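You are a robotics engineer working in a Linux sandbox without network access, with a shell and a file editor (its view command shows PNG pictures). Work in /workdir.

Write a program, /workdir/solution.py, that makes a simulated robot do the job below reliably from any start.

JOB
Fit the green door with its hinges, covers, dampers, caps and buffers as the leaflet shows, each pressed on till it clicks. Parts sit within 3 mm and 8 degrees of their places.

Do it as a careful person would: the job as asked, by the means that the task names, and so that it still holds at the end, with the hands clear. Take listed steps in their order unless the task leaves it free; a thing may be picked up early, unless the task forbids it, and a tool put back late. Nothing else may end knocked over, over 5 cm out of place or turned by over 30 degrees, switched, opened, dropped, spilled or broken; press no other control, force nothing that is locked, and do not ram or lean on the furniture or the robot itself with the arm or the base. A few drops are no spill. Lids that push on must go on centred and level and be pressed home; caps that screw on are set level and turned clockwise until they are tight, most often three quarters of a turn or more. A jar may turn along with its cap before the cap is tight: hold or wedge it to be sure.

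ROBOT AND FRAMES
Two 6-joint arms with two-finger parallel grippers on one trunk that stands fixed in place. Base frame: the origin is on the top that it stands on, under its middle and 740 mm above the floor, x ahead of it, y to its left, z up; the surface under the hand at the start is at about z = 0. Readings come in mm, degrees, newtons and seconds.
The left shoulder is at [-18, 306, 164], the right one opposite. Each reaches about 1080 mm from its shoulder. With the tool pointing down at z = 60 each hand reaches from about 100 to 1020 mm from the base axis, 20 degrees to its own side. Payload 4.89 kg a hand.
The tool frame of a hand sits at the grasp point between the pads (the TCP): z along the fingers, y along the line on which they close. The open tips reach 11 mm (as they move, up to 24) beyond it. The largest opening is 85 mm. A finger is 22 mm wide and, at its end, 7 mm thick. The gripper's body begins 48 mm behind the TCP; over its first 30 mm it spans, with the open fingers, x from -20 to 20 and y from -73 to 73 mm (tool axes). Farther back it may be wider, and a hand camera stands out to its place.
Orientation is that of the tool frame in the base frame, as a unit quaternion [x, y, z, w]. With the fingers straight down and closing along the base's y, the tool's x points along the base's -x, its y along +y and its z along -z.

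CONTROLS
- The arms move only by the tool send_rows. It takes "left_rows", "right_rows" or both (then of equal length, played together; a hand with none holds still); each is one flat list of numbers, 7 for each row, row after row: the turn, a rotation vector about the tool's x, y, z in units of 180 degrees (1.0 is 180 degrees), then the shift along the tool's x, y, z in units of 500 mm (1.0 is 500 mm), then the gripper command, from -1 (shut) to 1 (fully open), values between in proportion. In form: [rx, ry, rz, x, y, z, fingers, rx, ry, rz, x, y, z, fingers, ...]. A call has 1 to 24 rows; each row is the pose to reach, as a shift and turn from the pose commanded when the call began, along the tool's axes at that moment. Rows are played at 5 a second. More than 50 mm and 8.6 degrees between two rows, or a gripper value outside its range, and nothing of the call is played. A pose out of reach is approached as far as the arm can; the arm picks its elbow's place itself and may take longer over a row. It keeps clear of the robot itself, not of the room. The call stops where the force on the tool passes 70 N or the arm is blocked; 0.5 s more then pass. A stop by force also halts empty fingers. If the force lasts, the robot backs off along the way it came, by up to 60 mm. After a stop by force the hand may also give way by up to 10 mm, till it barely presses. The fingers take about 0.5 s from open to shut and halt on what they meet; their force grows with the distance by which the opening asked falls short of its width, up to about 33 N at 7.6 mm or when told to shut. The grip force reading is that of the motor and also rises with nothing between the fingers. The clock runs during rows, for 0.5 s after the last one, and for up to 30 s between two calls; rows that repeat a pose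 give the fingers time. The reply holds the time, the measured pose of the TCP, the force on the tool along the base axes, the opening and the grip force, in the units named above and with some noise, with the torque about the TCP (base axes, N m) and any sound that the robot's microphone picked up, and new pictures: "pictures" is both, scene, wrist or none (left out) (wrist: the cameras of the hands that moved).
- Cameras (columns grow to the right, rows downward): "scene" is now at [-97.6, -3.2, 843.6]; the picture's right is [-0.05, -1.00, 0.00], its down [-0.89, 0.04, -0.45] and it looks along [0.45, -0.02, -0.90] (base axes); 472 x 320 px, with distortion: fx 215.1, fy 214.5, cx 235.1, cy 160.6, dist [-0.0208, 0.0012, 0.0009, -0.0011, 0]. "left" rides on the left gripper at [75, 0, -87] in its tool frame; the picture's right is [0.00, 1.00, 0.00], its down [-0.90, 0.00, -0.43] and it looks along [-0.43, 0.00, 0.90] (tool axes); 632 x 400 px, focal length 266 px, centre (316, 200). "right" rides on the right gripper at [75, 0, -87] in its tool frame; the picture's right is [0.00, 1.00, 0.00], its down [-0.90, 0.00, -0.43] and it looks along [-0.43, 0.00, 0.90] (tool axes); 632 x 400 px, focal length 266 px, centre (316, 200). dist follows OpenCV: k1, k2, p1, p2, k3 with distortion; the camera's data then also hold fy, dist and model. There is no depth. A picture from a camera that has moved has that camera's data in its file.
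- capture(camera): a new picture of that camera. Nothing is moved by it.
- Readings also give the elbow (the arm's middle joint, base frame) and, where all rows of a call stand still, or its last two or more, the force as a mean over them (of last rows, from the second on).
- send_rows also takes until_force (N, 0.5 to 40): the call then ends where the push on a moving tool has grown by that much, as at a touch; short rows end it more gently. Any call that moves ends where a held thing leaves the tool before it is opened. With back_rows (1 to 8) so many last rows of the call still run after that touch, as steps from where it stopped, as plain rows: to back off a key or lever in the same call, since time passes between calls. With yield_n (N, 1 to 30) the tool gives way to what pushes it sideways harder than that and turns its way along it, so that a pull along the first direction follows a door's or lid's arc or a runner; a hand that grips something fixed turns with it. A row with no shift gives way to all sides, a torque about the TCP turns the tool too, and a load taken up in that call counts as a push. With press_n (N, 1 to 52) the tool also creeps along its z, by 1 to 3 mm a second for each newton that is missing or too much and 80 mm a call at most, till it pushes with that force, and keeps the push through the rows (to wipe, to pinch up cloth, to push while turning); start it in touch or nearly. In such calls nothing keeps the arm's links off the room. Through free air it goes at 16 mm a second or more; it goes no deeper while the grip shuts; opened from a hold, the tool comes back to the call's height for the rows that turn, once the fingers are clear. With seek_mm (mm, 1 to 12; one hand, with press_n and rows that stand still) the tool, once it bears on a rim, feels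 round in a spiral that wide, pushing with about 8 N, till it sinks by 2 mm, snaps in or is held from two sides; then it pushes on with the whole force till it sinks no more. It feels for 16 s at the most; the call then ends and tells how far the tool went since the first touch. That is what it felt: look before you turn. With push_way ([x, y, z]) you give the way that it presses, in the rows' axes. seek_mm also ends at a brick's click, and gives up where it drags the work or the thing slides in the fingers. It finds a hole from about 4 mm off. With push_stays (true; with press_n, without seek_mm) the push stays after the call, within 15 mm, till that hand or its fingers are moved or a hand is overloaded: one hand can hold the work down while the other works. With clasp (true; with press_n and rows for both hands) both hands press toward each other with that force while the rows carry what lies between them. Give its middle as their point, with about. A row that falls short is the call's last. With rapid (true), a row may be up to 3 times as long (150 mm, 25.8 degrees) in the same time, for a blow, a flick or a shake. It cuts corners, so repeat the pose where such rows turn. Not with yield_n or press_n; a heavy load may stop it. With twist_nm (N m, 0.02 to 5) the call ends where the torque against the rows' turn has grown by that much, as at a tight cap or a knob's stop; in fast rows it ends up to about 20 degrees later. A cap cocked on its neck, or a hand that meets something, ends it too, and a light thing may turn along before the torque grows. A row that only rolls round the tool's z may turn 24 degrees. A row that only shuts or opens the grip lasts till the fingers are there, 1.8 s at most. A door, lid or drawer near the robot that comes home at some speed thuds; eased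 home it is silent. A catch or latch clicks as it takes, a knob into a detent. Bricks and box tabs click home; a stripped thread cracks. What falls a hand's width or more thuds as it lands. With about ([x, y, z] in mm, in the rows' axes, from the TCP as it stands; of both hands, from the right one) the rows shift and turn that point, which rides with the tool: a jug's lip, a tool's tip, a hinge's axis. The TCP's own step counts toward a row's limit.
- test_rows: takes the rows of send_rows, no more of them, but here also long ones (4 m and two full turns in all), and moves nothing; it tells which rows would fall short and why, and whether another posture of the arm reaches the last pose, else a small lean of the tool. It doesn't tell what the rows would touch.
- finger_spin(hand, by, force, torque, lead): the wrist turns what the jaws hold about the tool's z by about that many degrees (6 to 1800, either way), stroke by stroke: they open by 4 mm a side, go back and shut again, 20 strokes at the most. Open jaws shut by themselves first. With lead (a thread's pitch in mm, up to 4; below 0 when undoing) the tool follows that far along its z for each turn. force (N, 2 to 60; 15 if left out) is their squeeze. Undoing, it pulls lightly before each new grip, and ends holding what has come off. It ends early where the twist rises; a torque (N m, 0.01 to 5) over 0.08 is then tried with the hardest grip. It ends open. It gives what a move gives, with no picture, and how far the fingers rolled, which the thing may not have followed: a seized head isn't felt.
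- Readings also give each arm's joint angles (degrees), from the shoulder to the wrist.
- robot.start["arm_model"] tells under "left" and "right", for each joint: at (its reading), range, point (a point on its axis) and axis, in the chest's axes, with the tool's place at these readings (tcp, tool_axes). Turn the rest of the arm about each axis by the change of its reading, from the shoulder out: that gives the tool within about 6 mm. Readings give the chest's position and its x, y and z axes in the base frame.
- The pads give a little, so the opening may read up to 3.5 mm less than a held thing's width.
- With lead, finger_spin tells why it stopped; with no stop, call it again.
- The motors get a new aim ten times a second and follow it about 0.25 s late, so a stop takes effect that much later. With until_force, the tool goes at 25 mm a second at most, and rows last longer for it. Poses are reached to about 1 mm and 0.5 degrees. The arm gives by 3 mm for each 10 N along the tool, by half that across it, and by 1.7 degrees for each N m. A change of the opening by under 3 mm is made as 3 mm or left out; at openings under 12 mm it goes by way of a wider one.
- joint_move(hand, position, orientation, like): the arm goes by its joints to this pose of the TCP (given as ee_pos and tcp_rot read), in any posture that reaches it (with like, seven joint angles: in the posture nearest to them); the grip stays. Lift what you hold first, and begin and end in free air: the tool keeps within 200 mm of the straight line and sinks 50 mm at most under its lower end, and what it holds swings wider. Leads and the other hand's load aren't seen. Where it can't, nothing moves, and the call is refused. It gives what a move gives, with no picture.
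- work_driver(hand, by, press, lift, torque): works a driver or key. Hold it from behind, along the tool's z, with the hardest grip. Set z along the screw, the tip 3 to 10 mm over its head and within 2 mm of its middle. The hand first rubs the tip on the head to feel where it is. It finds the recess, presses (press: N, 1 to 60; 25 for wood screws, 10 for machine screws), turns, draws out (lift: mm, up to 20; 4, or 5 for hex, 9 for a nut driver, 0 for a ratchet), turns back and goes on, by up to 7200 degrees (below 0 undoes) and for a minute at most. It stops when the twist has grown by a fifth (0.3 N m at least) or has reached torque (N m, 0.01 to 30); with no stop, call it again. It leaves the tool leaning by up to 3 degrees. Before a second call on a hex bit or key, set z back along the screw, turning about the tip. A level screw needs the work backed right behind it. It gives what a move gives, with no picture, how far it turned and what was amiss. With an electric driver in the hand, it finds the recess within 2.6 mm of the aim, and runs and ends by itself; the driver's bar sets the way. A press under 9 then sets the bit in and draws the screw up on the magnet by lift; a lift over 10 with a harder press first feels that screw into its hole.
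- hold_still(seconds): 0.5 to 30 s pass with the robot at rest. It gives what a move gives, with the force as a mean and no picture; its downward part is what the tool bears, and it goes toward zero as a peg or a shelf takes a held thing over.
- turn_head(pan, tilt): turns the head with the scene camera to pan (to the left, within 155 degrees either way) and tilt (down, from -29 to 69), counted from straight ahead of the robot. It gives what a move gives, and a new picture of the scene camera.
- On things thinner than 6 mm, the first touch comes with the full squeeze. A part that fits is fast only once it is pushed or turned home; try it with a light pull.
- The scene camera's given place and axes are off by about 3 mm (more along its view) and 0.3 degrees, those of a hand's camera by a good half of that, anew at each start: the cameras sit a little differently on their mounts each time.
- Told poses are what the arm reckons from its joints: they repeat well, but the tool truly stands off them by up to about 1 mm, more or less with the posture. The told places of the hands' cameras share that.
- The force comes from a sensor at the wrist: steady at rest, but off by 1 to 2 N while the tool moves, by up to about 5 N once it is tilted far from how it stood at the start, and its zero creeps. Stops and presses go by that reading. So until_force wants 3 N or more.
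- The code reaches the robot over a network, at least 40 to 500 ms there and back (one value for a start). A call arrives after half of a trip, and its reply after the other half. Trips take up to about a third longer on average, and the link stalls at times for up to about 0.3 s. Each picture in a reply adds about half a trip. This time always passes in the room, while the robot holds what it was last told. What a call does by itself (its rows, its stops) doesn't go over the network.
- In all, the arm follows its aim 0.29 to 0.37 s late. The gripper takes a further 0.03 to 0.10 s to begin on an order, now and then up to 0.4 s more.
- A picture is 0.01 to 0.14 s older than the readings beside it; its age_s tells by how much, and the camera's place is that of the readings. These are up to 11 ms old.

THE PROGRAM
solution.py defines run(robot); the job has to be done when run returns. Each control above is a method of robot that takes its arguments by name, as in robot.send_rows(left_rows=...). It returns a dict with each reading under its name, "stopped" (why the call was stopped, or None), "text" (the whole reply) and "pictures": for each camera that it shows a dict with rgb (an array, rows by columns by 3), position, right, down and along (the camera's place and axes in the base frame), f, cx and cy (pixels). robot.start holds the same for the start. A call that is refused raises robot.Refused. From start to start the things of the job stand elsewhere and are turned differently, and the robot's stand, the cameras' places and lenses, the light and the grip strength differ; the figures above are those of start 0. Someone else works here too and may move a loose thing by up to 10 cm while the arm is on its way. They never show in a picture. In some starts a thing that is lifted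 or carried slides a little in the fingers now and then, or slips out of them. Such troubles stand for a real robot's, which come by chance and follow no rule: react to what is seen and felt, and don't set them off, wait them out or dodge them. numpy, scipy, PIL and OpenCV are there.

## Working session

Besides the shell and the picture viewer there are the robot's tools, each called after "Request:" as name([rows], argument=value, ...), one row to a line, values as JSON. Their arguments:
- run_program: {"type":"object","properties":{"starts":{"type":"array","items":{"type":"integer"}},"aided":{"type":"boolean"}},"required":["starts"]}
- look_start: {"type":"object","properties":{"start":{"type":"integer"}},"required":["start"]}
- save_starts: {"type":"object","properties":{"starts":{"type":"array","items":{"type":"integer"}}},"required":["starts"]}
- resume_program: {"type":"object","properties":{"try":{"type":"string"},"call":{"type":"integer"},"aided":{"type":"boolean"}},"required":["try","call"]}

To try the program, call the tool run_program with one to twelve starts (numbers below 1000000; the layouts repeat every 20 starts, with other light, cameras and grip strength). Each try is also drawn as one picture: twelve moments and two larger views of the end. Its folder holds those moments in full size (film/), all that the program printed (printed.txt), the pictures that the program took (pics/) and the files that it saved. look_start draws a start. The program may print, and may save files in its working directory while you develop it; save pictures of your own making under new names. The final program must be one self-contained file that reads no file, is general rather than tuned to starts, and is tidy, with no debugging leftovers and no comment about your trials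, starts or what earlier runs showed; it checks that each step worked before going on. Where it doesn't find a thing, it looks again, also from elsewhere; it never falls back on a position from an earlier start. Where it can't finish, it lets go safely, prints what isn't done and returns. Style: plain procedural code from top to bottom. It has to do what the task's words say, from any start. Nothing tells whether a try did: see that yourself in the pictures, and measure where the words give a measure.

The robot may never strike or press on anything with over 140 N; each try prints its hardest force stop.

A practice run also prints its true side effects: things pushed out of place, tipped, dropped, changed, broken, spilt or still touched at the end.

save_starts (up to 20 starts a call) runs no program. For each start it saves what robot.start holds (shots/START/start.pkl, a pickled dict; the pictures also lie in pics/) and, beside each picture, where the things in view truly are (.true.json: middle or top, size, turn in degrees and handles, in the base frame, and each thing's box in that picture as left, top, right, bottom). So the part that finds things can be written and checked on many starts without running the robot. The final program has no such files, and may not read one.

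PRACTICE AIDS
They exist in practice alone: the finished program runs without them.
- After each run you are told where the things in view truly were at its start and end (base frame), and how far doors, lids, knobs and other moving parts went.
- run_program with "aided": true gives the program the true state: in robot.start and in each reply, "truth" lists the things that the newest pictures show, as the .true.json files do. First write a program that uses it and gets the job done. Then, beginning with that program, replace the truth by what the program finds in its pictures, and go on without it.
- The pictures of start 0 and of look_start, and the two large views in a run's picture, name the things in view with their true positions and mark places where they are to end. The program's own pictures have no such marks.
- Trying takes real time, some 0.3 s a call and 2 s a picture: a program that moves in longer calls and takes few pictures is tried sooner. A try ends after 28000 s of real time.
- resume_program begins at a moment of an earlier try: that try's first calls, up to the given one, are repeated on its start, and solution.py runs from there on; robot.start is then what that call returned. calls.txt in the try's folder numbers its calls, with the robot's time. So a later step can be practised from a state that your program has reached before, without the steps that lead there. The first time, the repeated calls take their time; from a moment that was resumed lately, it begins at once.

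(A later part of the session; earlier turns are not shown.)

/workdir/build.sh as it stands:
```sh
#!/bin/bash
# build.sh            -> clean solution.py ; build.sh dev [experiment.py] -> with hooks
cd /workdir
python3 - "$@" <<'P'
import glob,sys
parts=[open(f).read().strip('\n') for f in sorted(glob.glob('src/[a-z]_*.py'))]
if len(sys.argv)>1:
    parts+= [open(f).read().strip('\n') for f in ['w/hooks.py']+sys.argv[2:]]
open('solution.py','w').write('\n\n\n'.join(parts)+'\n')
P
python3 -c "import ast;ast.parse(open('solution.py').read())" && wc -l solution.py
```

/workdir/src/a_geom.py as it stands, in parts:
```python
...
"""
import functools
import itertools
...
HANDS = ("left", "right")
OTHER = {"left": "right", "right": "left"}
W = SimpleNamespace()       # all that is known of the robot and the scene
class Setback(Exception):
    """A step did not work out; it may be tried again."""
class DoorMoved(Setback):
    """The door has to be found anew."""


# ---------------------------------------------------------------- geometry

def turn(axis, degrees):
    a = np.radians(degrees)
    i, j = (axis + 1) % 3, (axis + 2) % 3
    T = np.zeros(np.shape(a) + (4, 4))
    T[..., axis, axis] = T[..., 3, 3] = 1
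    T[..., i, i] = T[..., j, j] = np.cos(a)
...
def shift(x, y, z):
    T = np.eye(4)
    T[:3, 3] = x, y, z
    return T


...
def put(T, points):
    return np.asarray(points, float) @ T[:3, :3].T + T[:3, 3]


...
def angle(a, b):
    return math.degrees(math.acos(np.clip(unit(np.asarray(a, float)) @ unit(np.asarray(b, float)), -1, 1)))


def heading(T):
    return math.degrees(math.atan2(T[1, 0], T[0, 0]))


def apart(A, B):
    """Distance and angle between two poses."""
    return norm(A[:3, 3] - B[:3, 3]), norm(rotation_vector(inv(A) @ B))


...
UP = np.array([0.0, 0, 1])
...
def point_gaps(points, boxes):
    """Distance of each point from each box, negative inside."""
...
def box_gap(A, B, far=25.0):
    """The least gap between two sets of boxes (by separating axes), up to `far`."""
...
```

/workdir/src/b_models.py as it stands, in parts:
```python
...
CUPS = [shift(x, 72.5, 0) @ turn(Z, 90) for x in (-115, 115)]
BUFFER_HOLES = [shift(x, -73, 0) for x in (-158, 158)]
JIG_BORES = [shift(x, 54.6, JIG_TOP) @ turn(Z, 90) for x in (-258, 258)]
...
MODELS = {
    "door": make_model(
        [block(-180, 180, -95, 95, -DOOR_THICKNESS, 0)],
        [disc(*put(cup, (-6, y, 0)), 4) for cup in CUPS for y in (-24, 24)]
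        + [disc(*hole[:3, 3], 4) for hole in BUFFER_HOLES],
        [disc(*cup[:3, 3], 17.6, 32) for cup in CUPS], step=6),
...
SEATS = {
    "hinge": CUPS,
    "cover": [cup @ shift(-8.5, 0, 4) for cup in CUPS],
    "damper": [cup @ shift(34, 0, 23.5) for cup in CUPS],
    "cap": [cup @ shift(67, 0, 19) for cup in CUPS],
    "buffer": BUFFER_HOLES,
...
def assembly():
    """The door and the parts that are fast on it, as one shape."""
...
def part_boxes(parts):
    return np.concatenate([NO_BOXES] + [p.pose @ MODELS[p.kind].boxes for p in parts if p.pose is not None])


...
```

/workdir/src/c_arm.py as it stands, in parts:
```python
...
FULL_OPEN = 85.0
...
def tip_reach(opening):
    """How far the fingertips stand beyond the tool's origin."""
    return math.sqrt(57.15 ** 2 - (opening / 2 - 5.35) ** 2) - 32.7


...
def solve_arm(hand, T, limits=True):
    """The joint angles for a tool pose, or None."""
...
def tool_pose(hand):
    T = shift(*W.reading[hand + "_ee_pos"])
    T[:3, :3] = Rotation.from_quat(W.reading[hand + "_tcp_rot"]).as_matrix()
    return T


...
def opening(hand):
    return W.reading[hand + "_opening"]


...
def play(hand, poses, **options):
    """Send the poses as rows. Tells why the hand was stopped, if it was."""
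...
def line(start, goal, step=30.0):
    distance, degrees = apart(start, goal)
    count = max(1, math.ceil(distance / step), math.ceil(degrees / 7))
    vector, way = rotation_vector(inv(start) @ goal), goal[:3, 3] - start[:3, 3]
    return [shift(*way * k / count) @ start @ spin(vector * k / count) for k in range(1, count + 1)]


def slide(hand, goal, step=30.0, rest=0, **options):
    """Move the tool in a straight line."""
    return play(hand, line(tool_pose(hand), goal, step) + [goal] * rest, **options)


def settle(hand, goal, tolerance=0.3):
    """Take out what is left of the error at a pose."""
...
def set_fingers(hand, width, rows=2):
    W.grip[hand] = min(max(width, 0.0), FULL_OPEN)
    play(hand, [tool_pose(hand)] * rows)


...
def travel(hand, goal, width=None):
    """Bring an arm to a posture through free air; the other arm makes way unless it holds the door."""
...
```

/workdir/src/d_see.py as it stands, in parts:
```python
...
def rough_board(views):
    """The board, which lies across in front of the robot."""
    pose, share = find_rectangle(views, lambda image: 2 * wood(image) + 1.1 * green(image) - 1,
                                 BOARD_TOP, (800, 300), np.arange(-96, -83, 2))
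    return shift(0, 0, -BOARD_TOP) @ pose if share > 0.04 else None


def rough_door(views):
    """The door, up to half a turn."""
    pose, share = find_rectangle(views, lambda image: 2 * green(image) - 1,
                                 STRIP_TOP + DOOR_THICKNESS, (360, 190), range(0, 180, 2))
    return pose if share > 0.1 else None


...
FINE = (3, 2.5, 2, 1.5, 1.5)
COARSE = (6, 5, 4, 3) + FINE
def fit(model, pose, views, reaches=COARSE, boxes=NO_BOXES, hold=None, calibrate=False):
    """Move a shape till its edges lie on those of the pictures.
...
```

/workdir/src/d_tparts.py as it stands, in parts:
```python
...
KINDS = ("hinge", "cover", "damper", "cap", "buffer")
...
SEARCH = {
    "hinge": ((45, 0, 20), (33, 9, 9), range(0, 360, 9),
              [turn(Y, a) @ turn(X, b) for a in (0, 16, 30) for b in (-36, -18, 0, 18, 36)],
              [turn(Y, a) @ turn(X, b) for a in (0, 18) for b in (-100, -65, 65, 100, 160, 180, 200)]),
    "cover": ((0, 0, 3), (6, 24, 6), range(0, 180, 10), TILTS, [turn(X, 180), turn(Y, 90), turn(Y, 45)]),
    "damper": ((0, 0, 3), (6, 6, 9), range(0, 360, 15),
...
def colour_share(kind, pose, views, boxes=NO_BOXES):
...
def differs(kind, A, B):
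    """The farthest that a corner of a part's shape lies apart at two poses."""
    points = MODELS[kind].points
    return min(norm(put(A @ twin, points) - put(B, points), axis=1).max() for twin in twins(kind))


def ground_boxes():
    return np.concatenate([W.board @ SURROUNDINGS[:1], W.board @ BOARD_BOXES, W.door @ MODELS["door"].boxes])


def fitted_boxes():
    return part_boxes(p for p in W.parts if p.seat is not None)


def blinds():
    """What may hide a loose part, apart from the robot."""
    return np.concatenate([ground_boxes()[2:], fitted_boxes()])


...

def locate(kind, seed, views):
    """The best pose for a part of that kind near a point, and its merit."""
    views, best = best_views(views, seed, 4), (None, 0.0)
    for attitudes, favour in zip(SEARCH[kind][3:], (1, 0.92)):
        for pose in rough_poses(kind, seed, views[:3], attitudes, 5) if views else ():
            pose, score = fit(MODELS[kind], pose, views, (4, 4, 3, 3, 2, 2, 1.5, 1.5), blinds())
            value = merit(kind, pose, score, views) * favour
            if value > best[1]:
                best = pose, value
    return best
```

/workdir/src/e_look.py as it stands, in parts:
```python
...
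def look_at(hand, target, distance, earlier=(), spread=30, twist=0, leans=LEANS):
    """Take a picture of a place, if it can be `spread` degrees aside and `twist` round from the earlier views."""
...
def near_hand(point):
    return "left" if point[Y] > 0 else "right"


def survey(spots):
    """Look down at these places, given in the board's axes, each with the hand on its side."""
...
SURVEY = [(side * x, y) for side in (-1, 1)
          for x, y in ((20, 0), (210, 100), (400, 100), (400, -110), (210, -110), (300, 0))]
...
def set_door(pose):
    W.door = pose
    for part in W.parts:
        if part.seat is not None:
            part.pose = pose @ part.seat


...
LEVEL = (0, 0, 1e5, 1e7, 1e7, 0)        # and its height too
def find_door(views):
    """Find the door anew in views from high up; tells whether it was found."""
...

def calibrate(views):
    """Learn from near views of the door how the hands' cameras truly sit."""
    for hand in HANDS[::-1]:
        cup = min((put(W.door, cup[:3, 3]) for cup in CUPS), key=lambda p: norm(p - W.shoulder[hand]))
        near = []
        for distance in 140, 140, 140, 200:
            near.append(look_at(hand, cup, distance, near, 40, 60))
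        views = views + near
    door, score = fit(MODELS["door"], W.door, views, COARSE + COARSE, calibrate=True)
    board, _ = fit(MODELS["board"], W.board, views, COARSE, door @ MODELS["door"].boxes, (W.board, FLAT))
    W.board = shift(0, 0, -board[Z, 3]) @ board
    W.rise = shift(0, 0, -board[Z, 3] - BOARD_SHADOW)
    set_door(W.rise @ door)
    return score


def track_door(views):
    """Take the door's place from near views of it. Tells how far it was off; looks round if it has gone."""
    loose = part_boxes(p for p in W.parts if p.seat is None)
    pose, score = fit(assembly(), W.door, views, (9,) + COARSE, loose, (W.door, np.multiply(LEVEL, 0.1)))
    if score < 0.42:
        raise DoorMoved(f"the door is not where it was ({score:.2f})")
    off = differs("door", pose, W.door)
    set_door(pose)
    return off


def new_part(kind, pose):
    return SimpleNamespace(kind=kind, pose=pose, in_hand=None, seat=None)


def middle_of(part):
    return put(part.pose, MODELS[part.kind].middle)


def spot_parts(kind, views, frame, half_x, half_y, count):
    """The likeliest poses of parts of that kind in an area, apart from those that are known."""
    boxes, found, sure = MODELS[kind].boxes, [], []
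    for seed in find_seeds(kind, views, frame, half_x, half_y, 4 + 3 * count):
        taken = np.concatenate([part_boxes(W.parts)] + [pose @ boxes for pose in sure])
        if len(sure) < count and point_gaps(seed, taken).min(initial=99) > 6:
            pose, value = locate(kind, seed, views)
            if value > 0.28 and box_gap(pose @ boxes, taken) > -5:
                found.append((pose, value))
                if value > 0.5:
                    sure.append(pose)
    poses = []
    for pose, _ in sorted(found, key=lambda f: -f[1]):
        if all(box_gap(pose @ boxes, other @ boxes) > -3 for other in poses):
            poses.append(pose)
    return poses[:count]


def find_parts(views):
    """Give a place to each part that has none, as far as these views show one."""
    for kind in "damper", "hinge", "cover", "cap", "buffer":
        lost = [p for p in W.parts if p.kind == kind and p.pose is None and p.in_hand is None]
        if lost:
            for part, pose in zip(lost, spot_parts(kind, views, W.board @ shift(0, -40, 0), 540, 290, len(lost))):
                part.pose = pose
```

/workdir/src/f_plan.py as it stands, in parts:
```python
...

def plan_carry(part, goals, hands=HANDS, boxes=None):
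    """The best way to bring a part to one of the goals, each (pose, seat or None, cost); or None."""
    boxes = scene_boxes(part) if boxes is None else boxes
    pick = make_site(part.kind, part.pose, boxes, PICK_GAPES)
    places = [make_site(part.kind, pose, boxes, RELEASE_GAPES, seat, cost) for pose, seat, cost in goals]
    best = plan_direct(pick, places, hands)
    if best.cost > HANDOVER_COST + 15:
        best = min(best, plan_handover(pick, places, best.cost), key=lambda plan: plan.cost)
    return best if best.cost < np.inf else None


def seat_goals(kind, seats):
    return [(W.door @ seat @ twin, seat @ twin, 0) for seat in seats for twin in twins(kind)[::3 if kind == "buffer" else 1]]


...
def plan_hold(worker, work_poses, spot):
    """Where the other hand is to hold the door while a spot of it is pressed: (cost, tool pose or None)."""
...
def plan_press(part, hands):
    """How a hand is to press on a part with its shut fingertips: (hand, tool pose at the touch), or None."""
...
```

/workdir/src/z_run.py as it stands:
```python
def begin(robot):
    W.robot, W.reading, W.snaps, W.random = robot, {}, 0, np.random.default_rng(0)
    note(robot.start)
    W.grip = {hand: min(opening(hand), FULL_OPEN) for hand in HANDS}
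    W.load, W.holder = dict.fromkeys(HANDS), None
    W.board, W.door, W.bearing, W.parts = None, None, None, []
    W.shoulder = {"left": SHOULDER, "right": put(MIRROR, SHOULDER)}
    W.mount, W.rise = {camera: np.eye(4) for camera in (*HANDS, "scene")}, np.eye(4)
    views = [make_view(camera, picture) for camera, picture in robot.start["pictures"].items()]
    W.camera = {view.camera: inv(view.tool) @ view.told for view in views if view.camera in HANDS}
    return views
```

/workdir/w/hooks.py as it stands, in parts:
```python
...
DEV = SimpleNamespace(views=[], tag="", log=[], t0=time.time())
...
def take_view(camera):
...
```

```bash
cd /workdir; python3 - <<'E'
p='src/e_look.py'; s=open(p).read()
a=s.index("def track_door"); b=s.index("def new_part")
s=s[:a]+'''def track_door(views):
    """Take the door's place from near views of it; it keeps its height and tilt unless it has plainly rocked."""
    whole, loose = assembly(), part_boxes(p for p in W.parts if p.seat is None)
    pose, score = fit(whole, W.door, views, (12, 9) + COARSE, loose, (W.door, (0, 0, 3, 30, 30, 0)))
    if score < 0.4:
        raise DoorMoved("the door is not where it was")
    if angle(pose[:3, Z], W.door[:3, Z]) < 0.6:
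        pose, score = fit(whole, pose, views, FINE, loose, (W.door, LEVEL))
    set_door(pose)
    return score


def refit(part, views):
    """The pose of a part that fits the views best, starting from where it is thought to be, and its merit."""
    pose, score = fit(MODELS[part.kind], part.pose, views, (8, 6) + COARSE, blinds(part))
    return pose, merit(part.kind, pose, score, views, part)


def inspect(part, hand=None):
    """Look closely at a loose part from two sides and take its pose from that; tells the views."""
    target, views = middle_of(part), []
    for hand in (hand,) if hand else (near_hand(target - W.door[:3, 3]), near_hand(W.door[:3, 3] - target)):
        with contextlib.suppress(Setback):
            while len(views) < 2:
                views.append(look_at(hand, target, 110 + MODELS[part.kind].radius, views, 35))
    if not views:
        raise Setback(f"the {part.kind} can't be looked at")
    found = [refit(part, views)]
    anchor = put(found[0][0] if found[0][1] > 0.3 else part.pose, SEARCH[part.kind][0])
    if found[0][1] < 0.55 or part.kind != "hinge":
        found.append(locate(part.kind, anchor, views, part))
    pose, value = max(found, key=lambda f: f[1])
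    others = part_boxes(p for p in W.parts if p is not part)
    if value < 0.38 or box_gap(pose @ MODELS[part.kind].boxes, others) < -5:
        part.pose = None
        raise PartMissing(f"a {part.kind} is not where it was", target)
    if part.kind == "buffer":
        pose = min((pose @ turn(Z, a) for a in range(180)), key=lambda T: abs(T[Z, Y]))
    part.pose = pose
    return views


def check_hand(hand, view):
    """See how the part sits between the fingers now."""
    part, tool = W.load[hand], view.tool
    if abs(opening(hand) - W.width[hand] + 1) > 3.5:
        raise PartLost(f"the {part.kind} has slipped from the fingers", tool[:3, 3])
    model, alone = MODELS[part.kind], SimpleNamespace(**{**vars(view), "boxes": view.bare})
    closing = np.abs(part.in_hand[Y, :3]).round()
    guess, flat = tool @ part.in_hand, np.r_[0, 0, 0, 3000 * (1 - closing)]
    pose, score = fit(model, guess, [alone], COARSE, hold=(guess, flat + (8, 8, 8, 8, 8, 8)))
    if score < 0.4 or differs(part.kind, pose, guess) > 2:
        starts = [pose] + [tool @ shift(x, 0, z) @ turn(Y, a) @ part.in_hand
                           for x, z, a in itertools.product((-4, 0, 4), (0, 5), (-10, 0, 10))]
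        pose, score = max((fit(model, start, [alone], COARSE, hold=(start, flat + 0.3)) for start in starts),
                          key=lambda found: found[1])
    part.in_hand = inv(tool) @ pose
    return score


'''+s[b:]
open(p,'w').write(s)
p='src/a_geom.py'; s=open(p).read()
s=s.replace('''found anew."""
''','''found anew."""


class PartMissing(Setback):
    """A part has to be looked for; the second argument tells where to begin."""


class PartLost(PartMissing):
    """The fingers no longer hold their part."""
''').replace("import functools","import contextlib\nimport functools")
open(p,'w').write(s)
p='src/d_tparts.py'; s=open(p).read()
a=s.index("def fitted_boxes"); b=s.index("def locate")
s=s[:a]+'''def blinds(part=None):
    """What may hide a part or bear it, apart from the robot, the table and the board."""
    return np.concatenate([ground_boxes()[2:], part_boxes(p for p in W.parts if p is not part)])


def merit(kind, pose, score, views, part=None):
    """How far a fit is to be believed: by its edges, its colour, and by how it rests on the ground."""
    holes = [W.board @ bore for bore in JIG_BORES] + [W.door @ hole for hole in CUPS + BUFFER_HOLES]
    gap = point_gaps(put(pose, MODELS[kind].at), np.concatenate([ground_boxes()[:2], blinds(part)])).min()
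    if any(norm((inv(hole) @ pose)[:3, 3]) < 12 for hole in holes):
        gap = max(gap, 0)
    return (score * (0.35 + 0.65 * min(1, 1.3 * colour_share(kind, pose, views)))
            * np.interp(gap, (-12, -3, 4, 25), (0.5, 1, 1, 0.5)))


'''+s[b:]
s=s.replace("def locate(kind, seed, views):","def locate(kind, seed, views, part=None):").replace("1.5, 1.5), blinds())","1.5, 1.5), blinds(part))").replace("merit(kind, pose, score, views) * favour","merit(kind, pose, score, views, part) * favour")
open(p,'w').write(s)
p='src/z_run.py'; s=open(p).read()
s=s.replace("W.load, W.holder = dict.fromkeys(HANDS), None","W.load, W.width, W.holder = dict.fromkeys(HANDS), dict.fromkeys(HANDS), None")
s+='''

def take_stock(views):
    """Find the board, the door and the parts."""
    W.board, W.door = rough_board(views), rough_door(views)
    views = survey(SURVEY)
    level = shift(*W.board[:2, 3], 0) @ turn(Z, heading(W.board))
    W.board, _ = fit(MODELS["board"], level, views, (9, 7) + COARSE, W.door @ MODELS["door"].boxes, (level, LEVEL))
    find_door(views)
    calibrate(views)
    W.parts = [new_part(kind, None) for kind in KINDS for _ in SEATS[kind]]
    find_parts(views)
'''
open(p,'w').write(s)
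E
cat > src/g_act.py <<'E'
# ---------------------------------------------------------------- handling

def force(hand):
    return np.array(W.reading[hand + "_contact_force"], float)


def go(hand, pose, width=None):
    q = solve_arm(hand, pose)
    if q is None:
        raise Setback(f"the {hand} arm can't reach {np.round(pose[:3, 3])}")
    travel(hand, q, width)


def push(hand, way, far, limit):
    """Creep along a way till the force has grown by the limit; tells whether it has."""
    start = tool_pose(hand)
    return bool(play(hand, line(start, shift(*way * far) @ start, max(1, far / 23.5)), until_force=limit))


def back_off(hand, way, far):
    """Draw back from something that the hand may be pressing on."""
    goal = shift(*way * far) @ tool_pose(hand)
    slide(hand, goal, 8)
    if apart(tool_pose(hand), goal)[0] > 3:
        slide(hand, goal, 8)


def ease(hand, zero):
    """Give way till the hand bears on nothing, without letting go."""
    for _ in range(3):
        extra = force(hand) - zero
        if norm(extra) < 3:
            return
        T = tool_pose(hand)
        slide(hand, shift(*0.15 * (extra + T[:3, Z] * (T[:3, Z] @ extra))) @ T, 2, rest=1)


def come_down(hand, goal, way, slow, limit):
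    """Go to a pose along a way, over the last stretch by feel; tells how far short of it the hand has stopped."""
    above_it = shift(*-way * slow) @ goal
    if slide(hand, above_it, 5, rest=1, until_force=8):
        return (goal[:3, 3] - tool_pose(hand)[:3, 3]) @ way
    settle(hand, above_it)
    slide(hand, goal, 1.5, until_force=limit)
    return (goal[:3, 3] - tool_pose(hand)[:3, 3]) @ way


def close_on(part, pose, stop):
    """From the stand-off, bring the open fingers round a part and shut them."""
    hand, goal = stop.hand, pose @ stop.grasp
    short = come_down(hand, goal, goal[:3, Z], 8, 5)
    if short > 2:
        back_off(hand, -goal[:3, Z], BACK_OFF - short)
        raise Setback(f"the fingers met something on the way to the {part.kind}")
    off = (inv(tool_pose(hand)) @ goal)[:3, 3]
    set_fingers(hand, 0, 3)
    if abs(opening(hand) - stop.width + 1) > 3:
        set_fingers(hand, stop.gape)
        back_off(hand, -goal[:3, Z], BACK_OFF)
        raise Setback(f"the fingers did not shut rightly on the {part.kind}")
    W.width[hand] = opening(hand) + 1
    return shift(off[X], 0, off[Z]) @ inv(stop.grasp)


def pick_up(part, stop, views):
    hand, model = stop.hand, MODELS[part.kind]
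    go(hand, part.pose @ stop.grasp @ shift(0, 0, -BACK_OFF), stop.gape)
    view = take_view(hand)
    pose, score = fit(model, part.pose, [view], FINE, blinds(part), (part.pose, 20))
    if score < 0.3 or differs(part.kind, pose, part.pose) > 3.5:
        raise Setback(f"the {part.kind} is no longer as it was seen")
    keep = (0, 0, 0, 0, 0, 1e4 * (part.kind == "buffer"))
    part.pose, _ = fit(model, part.pose, views + [view], FINE, blinds(part), (part.pose, keep))
    part.in_hand = close_on(part, part.pose, stop)
    part.pose, W.load[hand] = None, part
    start = tool_pose(hand)
    if slide(hand, shift(*stop.way * 0.3) @ start, 4, until_force=20) or slide(hand, shift(*stop.way) @ start, 12):
        raise Setback(f"the {part.kind} did not come up freely")


def hand_over(part, giver, taker, meeting):
    """Pass the part to the other hand in the air."""
    go(giver.hand, meeting @ inv(part.in_hand))
    check_hand(giver.hand, take_view(giver.hand))
    pose = tool_pose(giver.hand) @ part.in_hand
    W.holder = giver.hand
    try:
        go(taker.hand, pose @ taker.grasp @ shift(0, 0, -BACK_OFF), min(taker.width + 14, FULL_OPEN))
    finally:
        W.holder = None
    view = take_view(taker.hand)
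    view.boxes = view.bare
    closing = np.abs(part.in_hand[Y, :3]).round()
    pose, _ = fit(MODELS[part.kind], pose, [view], COARSE, hold=(pose, np.r_[6, 6, 6, 100 + 3000 * (1 - closing)]))
    part.in_hand = close_on(part, pose, SimpleNamespace(**{**vars(taker), "gape": W.grip[taker.hand]}))
    W.load[giver.hand], W.load[taker.hand] = None, part
    set_fingers(giver.hand, giver.width + 10)
    back_off(giver.hand, -tool_pose(giver.hand)[:3, Z], BACK_OFF)


def hold_door(worker, work_poses, spot):
    """Have the other hand hold the door down, if a press on that spot would tip it."""
    cost, pose = plan_hold(worker, work_poses, spot)
    if cost == np.inf:
        raise Setback("the door can't be held down for that")
    if pose is None:
        return
    hand, normal = OTHER[worker], W.door[:3, Z]
    go(hand, shift(*normal * 25) @ pose, 0)
    track_door([take_view(hand)])
    if not -6 < come_down(hand, shift(*-normal * 4) @ pose, -normal, 10, 4) - 4 < 7:
        back_off(hand, normal, 25)
        raise DoorMoved("the hand did not meet the door where it was")
    way = [float(v) for v in -normal @ pose[:3, :3]]
    play(hand, [tool_pose(hand)] * 6, press_n=HOLD_FORCE, push_way=way, push_stays=True)
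    W.holder = hand


def leave_door():
    if W.holder is not None:
        hand, W.holder = W.holder, None
        back_off(hand, UP, 40)
E
cat >> w/hooks.py <<'E'
def _brief(v):
    if isinstance(v, np.ndarray) and v.shape == (4, 4):
        return f"{v[:3, 3].round(1)}{Rotation.from_matrix(v[:3, :3]).as_euler('ZYX', degrees=True).round(1)}"
    if isinstance(v, (float, np.floating)): return f"{v:.2f}"
    if isinstance(v, tuple): return "(" + ", ".join(map(_brief, v)) + ")"
    return str(v) if isinstance(v, (str, bool, int, np.bool_, type(None))) else "."
def trace(name, before=None, after=None):
    f = globals()[name]
    def g(*a, **k):
        b = before(*a, **k) if before else None
        try:
            r = f(*a, **k)
        except Setback as e:
            print(f"  [{W.reading['time_s']:.0f} v{len(DEV.views)-1}] {name} !! {e}")
            raise
        print(f"  [{W.reading['time_s']:.0f} v{len(DEV.views)-1}] {name} {after(r, b, *a, **k) if after else _brief(r)}")
        return r
    globals()[name] = g
def _plan(r, b, part, *a, **k):
    if r is None: return f"{part.kind} none"
    return (f"{part.kind} {r.pick.hand[0]}{r.place.hand[0]} c{r.cost:.0f} w{r.pick.width:.0f}/{r.pick.gape:.0f} "
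            f"t{angle((r.pick.pose @ r.pick.grasp)[:3, 2], -UP):.0f}/{angle((r.place.pose @ r.place.grasp)[:3, 2], -UP):.0f} at {r.pick.grasp[:3, 3].round(0)} cpu {time.process_time() - b:.0f}")
trace("plan_carry", lambda *a, **k: time.process_time(), _plan)
trace("track_door", lambda v: W.door, lambda r, b, v: f"{r:.2f} d{_brief(inv(b) @ W.door)}")
trace("check_hand", lambda h, v: W.load[h].in_hand, lambda r, b, h, v: f"{r:.2f} o{opening(h)} d{_brief(inv(b) @ W.load[h].in_hand)}")
trace("inspect", lambda p, *a: p.pose, lambda r, b, p, *a: f"{p.kind} {_brief(p.pose)} moved {differs(p.kind, b, p.pose):.1f} m{refit(p, r)[1]:.2f}")
trace("come_down", None, lambda r, b, h, *a: f"{h} short {r:.2f} f{force(h).round(1)}")
trace("push", lambda h, *a: (tool_pose(h), W.snaps), lambda r, b, h, way, *a: f"{r} went {(tool_pose(h) - b[0])[:3, 3] @ way:.2f} f{force(h).round(1)} snaps {W.snaps - b[1]}")
trace("close_on", None, lambda r, b, p, pose, stop: f"o{opening(stop.hand)} f{force(stop.hand).round(1)}")
trace("hold_door", None, lambda r, b, *a: f"{W.holder} {W.holder and (put(inv(W.door), put(tool_pose(W.holder), (0, 0, tip_reach(0)))).round(1), force(W.holder).round(1))}")
trace("calibrate", None, lambda r, b, v: f"{r:.2f} door {_brief(W.door)} rise {W.rise[2, 3]:.1f}")
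def dev_state(name):
    pickle.dump({k: v for k, v in vars(W).items() if k not in ("robot", "reading")}, open(name, "wb"))
E
cat > w/x2.py <<'E'
def probe(hand, way, limit, zero, ref):
    """press in steps and list force against height"""
    out = []
    for _ in range(16):
        n = W.snaps
        slide(hand, shift(*way * 1.0) @ tool_pose(hand), 1, rest=1)
        f = force(hand) - zero
        out.append(f"{ref()[2]:.1f}:{-f @ way:.0f}" + ("*" if W.snaps > n else ""))
        if -f @ way > limit or W.snaps > n: break
    print("   probe", " ".join(out), "at", ref().round(1), "f", f.round(1))
    return W.snaps > n

def experiment(robot):
    take_stock(begin(robot))
    for kind in KINDS:
        for k in ((0,) if kind != "hinge" else (0,)):
            seat0 = min(SEATS[kind], key=lambda s: (W.door @ s)[Y, 3])
            part = min((p for p in W.parts if p.kind == kind and p.pose is not None), key=lambda p: p.pose[Y, 3] * (-1 if kind == "buffer" else 1))
            DEV.tag = kind
            try:
                views = inspect(part)
                plan = plan_carry(part, seat_goals(kind, [seat0] if kind != "buffer" else SEATS[kind]))
                pick_up(part, plan.pick, views)
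                if plan.meeting is not None:
                    hand_over(part, plan.pick, plan.place, plan.meeting)
                stop = plan.place; hand = stop.hand
                tool = lambda h=0: W.door @ stop.seat @ shift(0, 0, h) @ inv(part.in_hand)
                hold_door(hand, [tool(), tool(40)], put(stop.seat, PRESS_SPOTS[kind]))
                v1 = look_at(hand, put(W.door, stop.seat[:3, 3]), 190)
                track_door([v1]); check_hand(hand, v1)
                go(hand, tool(HOVER[kind]))
                v2 = take_view(hand)
                track_door([v1, v2]); check_hand(hand, v2)
                DEV.log.append((kind, len(DEV.views) - 1, part.in_hand, W.door))
                zero, normal = force(hand), W.door[:3, Z]
                ref = lambda: (inv(W.door @ stop.seat) @ tool_pose(hand) @ part.in_hand)[:3, 3]
                come_down(hand, tool(-1), -normal, 16, 4)
                take_view(hand)
                snapped = probe(hand, -normal, 32, zero, ref) if kind != "hinge" else False
                take_view(hand)
                ease(hand, zero)
                print("   eased", ref().round(1), force(hand) - zero)
                part.pose = tool_pose(hand) @ part.in_hand
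                set_fingers(hand, stop.gape); W.load[hand] = None; part.in_hand = None
                back_off(hand, -tool_pose(hand)[:3, Z], 45)
                if not snapped:
                    h, pose = plan_press(part, (hand,))
                    go(h, shift(*normal * 20) @ pose, 0)
                    take_view(h)
                    zero = force(h)
                    come_down(h, shift(*-normal * 3) @ pose, -normal, 10, 4)
                    ref = lambda: put(inv(W.door @ stop.seat) @ tool_pose(h), (0, 0, tip_reach(0))) - PRESS_SPOTS[kind]
                    snapped = probe(h, -normal, 40, zero, ref)
                    back_off(h, normal, 35)
                leave_door()
                vs = []
                for _ in range(3): vs.append(look_at(hand, middle_of(part), 150, vs, 40))
                track_door(vs)
                pose, m = refit(part, vs)
                print("   RESULT", kind, snapped, _brief(inv(W.door @ stop.seat) @ pose), round(m, 2))
                DEV.log.append(("result", kind, len(DEV.views) - 3, pose, W.door, stop.seat))
                part.seat = inv(W.door) @ pose if kind != "hinge" else stop.seat; part.pose = W.door @ part.seat
                dev_state(f"state_{kind}.pkl")
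            except Setback as e:
                print("SETBACK", e); return
E
./build.sh dev w/x2.py
```

```text
1867 solution.py
```

Request:
run_program(starts=[3,1])

```text
start 3: the program ran to its end; ended at 416 s after 248 calls; force stops 0; side effects: none; picture: runs/010_start3/film.png
truly, at the start (base frame, mm): green cupboard door middle [330.0, 90.0, 25.0], turned -90.0 degrees; cup hinge middle [530.0, 430.0, 19.0], turned -87.0 degrees; cup hinge middle [350.0, -301.0, 15.0], turned 18.0 degrees; cup cover middle [273.0, 478.0, 13.0], turned 26.0 degrees; cup cover middle [212.0, -149.0, 11.0], turned 55.0 degrees; hinge damper middle [317.0, 354.0, 20.0], turned 89.0 degrees; hinge damper middle [301.0, -179.0, 20.0], turned -134.0 degrees; arm cap middle [341.0, 443.0, 15.0], turned 113.0 degrees; arm cap middle [261.0, -249.0, 15.0], turned -7.0 degrees; door buffer middle [418.0, -170.0, 19.0], turned 136.0 degrees; leaflet middle [625.0, 90.0, 133.0], turned -90.0 degrees; leaflet middle [559.0, -750.0, 133.0], turned -90.0 degrees; hinge parts board middle [365.0, 90.0, 13.0], turned -90.0 degrees; pad plate middle [395.0, -625.0, 5.0], turned -90.0 degrees; spares block middle [225.0, -575.0, 8.0], turned -90.0 degrees; new rubber mount middle [203.0, -595.0, 28.0], turned -90.0 degrees
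truly, at the end (base frame, mm): green cupboard door middle [333.0, 92.0, 25.0], turned -89.0 degrees; cup hinge middle [531.0, 430.0, 19.0], turned -86.0 degrees; cup cover middle [274.0, 478.0, 13.0], turned 26.0 degrees; cup cover middle [398.0, -23.0, 39.0], turned 90.0 degrees; hinge damper middle [318.0, 354.0, 20.0], turned 89.0 degrees; arm cap middle [342.0, 443.0, 15.0], turned 113.0 degrees; door buffer middle [267.0, 317.0, 16.0], turned -90.0 degrees; hinge parts board middle [366.0, 90.0, 13.0], turned -90.0 degrees; leaflet middle [625.0, 90.0, 133.0], turned -90.0 degrees
3 1.4:15 1.4:15 0.3:18* at [-0.2 -0.3  0.3] f [-4.9  1.5 17.7]
   eased [-0.1 -0.3  0.2] [0.6 1.7 0.2]
  [234 v40] track_door 0.53 d[-0.4  0.4  0. ][-0.2 -0.   0. ]
   RESULT cover True [0.  0.1 0.6][-0.6 -2.6 -0. ] 0.62
  [240 v42] inspect damper [ 304.5 -182.7   18.9][-43.8   1.6   1.1] moved 2.0 m0.70
  [240 v42] plan_carry damper rr c2 w23/43 t2/0 at [-0.  0. 19.] cpu 1
  [254 v43] come_down right short 0.12 f[0.1 0.2 0.4]
  [256 v43] close_on o23.1 f[ 0.4 -0.1  1.3]
  [266 v44] track_door 0.65 d[ 0.9  0.2 -0. ][0.1 0.  0. ]
  [273 v44] come_down left short 3.42 f[ 0.  -0.1  0.8]
  [275 v44] hold_door left (array([-125.8,  -49.6,   -0.7]), array([-9.7,  3.4, 34.1]))
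  [277 v45] track_door 0.64 d[-1.  0. -0.][-0.1  0.  -0. ]
  [277 v45] check_hand 0.56 o23.1 d[ 0.7 -0.7  0.3][ 0.   0.2 -0. ]
  [280 v46] track_door 0.68 d[ 0.   0.1 -0. ][ 0.  0. -0.]
  [280 v46] check_hand 0.65 o23.1 d[-0.2  0.3 -0.4][-0.   0.5 -0. ]
  [286 v46] come_down right short 2.32 f[ 0.2 -0.5  0.9]
   probe 1.2:3 1.1:5 0.9:7 0.6:9 0.5:12 0.5:12 0.4:14 -0.3:16* at [ 0.5 -0.2 -0.3] f [ 0.4 -4.2 15.6]
   eased [ 0.5 -0.3 -0.3] [ 1.1 -0.4  0.4]
  [314 v51] track_door 0.65 d[ 0.4  0.6 -0. ][ 0.1  0.  -0. ]
   RESULT damper True [-0.2 -0.  -0. ][-0.3  1.3  0.5] 0.72
  [321 v53] inspect cap [ 260.8 -249.    15.1][82.8  0.9 -1. ] moved 1.9 m0.85
  [321 v53] plan_carry cap rr c5 w22/42 t1/0 at [-0.  0. 20.] cpu 1
  [338 v54] come_down right short 0.23 f[0.2 0.2 0.8]
  [339 v54] close_on o22.4 f[0.4 0.2 1. ]
  [343 v55] track_door 0.71 d[-0.2 -0.3  0.9][-0.2 -1.1  0.7]
  [351 v55] come_down left short 3.72 f[ 0.1 -0.4  1. ]
  [352 v55] hold_door left (array([-125. ,  -50.2,    1.7]), array([-8.9,  2.9, 34.5]))
  [355 v56] track_door 0.64 d[ 0.2 -0.2 -0.5][ 0.2  1.1 -0.7]
  [355 v56] check_hand 0.66 o22.4 d[-0.7 -0.2  0.6][-0.  -0.5 -0. ]
  [360 v57] track_door 0.64 d[-0.1  0.3  0. ][ 0.  0. -0.]
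  [360 v57] check_hand 0.68 o22.4 d[ 0.4  0.2 -0.3][-0.  -0.4 -0. ]
  [368 v57] come_down right short 1.23 f[-0.7  0.7  2.1]
   probe -0.1:4 -0.3:7 -0.3:6 -1.1:7* at [-0.1  0.  -1.1] f [-2.3  2.   7.2]
   eased [-0.1  0.  -1.1] [-0.6  0.2  2.9]
  [390 v62] track_door 0.61 d[ 0.   0.1 -0. ][ 0.1  0.  -0. ]
   RESULT cap True [1.5 0.2 0. ][-0.1  0.9 -1.6] 0.76
  [397 v64] inspect buffer [267.7 316.5  15.6][-31.   88.7 -14.2] moved 2.9 m0.59
  [397 v64] plan_carry buffer rl c54 w8/28 t1/0 at [-21.   0. -14.] cpu 12
SETBACK the buffer is no longer as it was seen
dev: sim 415.4 real 593 cpu 56 views 66

start 1: the program ran to its end; ended at 234 s after 121 calls; force stops 0; side effects: none; picture: runs/010_start1/film.png
truly, at the start (base frame, mm): green cupboard door middle [256.0, 58.0, 25.0], turned -53.0 degrees; cup hinge middle [428.0, 342.0, 26.0], turned 25.0 degrees; cup hinge middle [421.0, -220.0, 26.0], turned 87.0 degrees; cup cover middle [262.0, 431.0, 12.0], turned 46.0 degrees; cup cover middle [161.0, -274.0, 11.0], turned 60.0 degrees; hinge damper middle [443.0, 438.0, 20.0], turned 134.0 degrees; hinge damper middle [198.0, -180.0, 20.0], turned 13.0 degrees; arm cap middle [184.0, 409.0, 15.0], turned 130.0 degrees; arm cap middle [245.0, -335.0, 15.0], turned 46.0 degrees; leaflet middle [575.0, 40.0, 133.0], turned -90.0 degrees; hinge parts board middle [315.0, 40.0, 13.0], turned -90.0 degrees; cracked rubber mount middle [243.0, -605.0, 28.0], turned -90.0 degrees; new rubber mount middle [243.0, -645.0, 28.0], turned -90.0 degrees; pad plate middle [345.0, -675.0, 5.0], turned -90.0 degrees; leaflet middle [509.0, -800.0, 133.0], turned -90.0 degrees; spares block middle [175.0, -625.0, 8.0], turned -90.0 degrees
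truly, at the end (base frame, mm): green cupboard door middle [257.0, 58.0, 25.0], turned -53.0 degrees; cup hinge middle [410.0, 29.0, 41.0], turned -53.0 degrees; cup cover middle [161.0, -274.0, 11.0], turned 59.0 degrees; hinge damper middle [199.0, -181.0, 20.0], turned 13.0 degrees; arm cap middle [246.0, -335.0, 15.0], turned 46.0 degrees; door buffer middle [196.0, -273.0, 16.0], turned -41.0 degrees; hinge parts board middle [316.0, 40.0, 13.0], turned -90.0 degrees
  [78 v19] calibrate 0.70 door [255.9  57.5  34.5][-53.1  -0.1  -0.1] rise 0.8
  [99 v21] inspect hinge [ 453.2 -222.4   21.2][177.    3.7  -0.2] moved 1.0 m0.56
  [99 v21] plan_carry hinge rr c7 w16/36 t4/0 at [31.  0. 33.] cpu 1
  [112 v22] come_down right short 0.22 f[0.1 0.5 1.1]
  [114 v22] close_on o16.0 f[0.  0.4 1. ]
  [120 v23] track_door 0.70 d[0.1 0.4 0. ][ 0. -0. -0.]
  [129 v23] come_down left short 3.11 f[0.  0.2 0.3]
  [131 v23] hold_door left (array([-75.2,  24.2,  -1.1]), array([-8. ,  5.5, 32.9]))
  [133 v24] track_door 0.78 d[-0.4 -0.3  0. ][-0. -0.  0.]
  [133 v24] check_hand 0.52 o16.0 d[-0.1  0.3  0. ][-0.  -0.4  0. ]
  [140 v25] track_door 0.78 d[-0.1 -0.  -0. ][-0.  0. -0.]
  [140 v25] check_hand 0.52 o16.0 d[-0.6  0.2 -0.2][ 0.  -0.2 -0. ]
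  [150 v25] come_down right short 1.92 f[0.  0.2 0.9]
   eased [0.2 0.4 0.9] [-0.4  0.4  1.5]
  [166 v28] come_down right short 2.46 f[0.5 0.3 1.5]
   probe 0.3:3 0.1:6 0.1:8 -0.0:11 -0.1:13 -0.2:16 -0.3:18 -0.4:21 -0.4:21 -1.1:22* at [ 0.3 -0.1 -1.1] f [-5.1 -4.4 22.3]
  [199 v31] track_door 0.70 d[0.7 0.1 0. ][ 0. -0.  0.]
   RESULT hinge True [-0.1  0.2 -0.1][-0.   0.2  0.1] 0.49
  [206 v33] inspect cover [ 160.6 -273.8   10.4][147.   13.7  -8.2] moved 1.7 m0.71
  [206 v33] plan_carry cover ll c28 w69/85 t16/0 at [-3.  0. 15.] cpu 1
  [233 v34] come_down left short 30.62 f[-0.9 -0.3 -0.7]
  [234 v34] close_on !! the fingers met something on the way to the cover
SETBACK the fingers met something on the way to the cover
dev: sim 234.1 real 323 cpu 21 views 35
```

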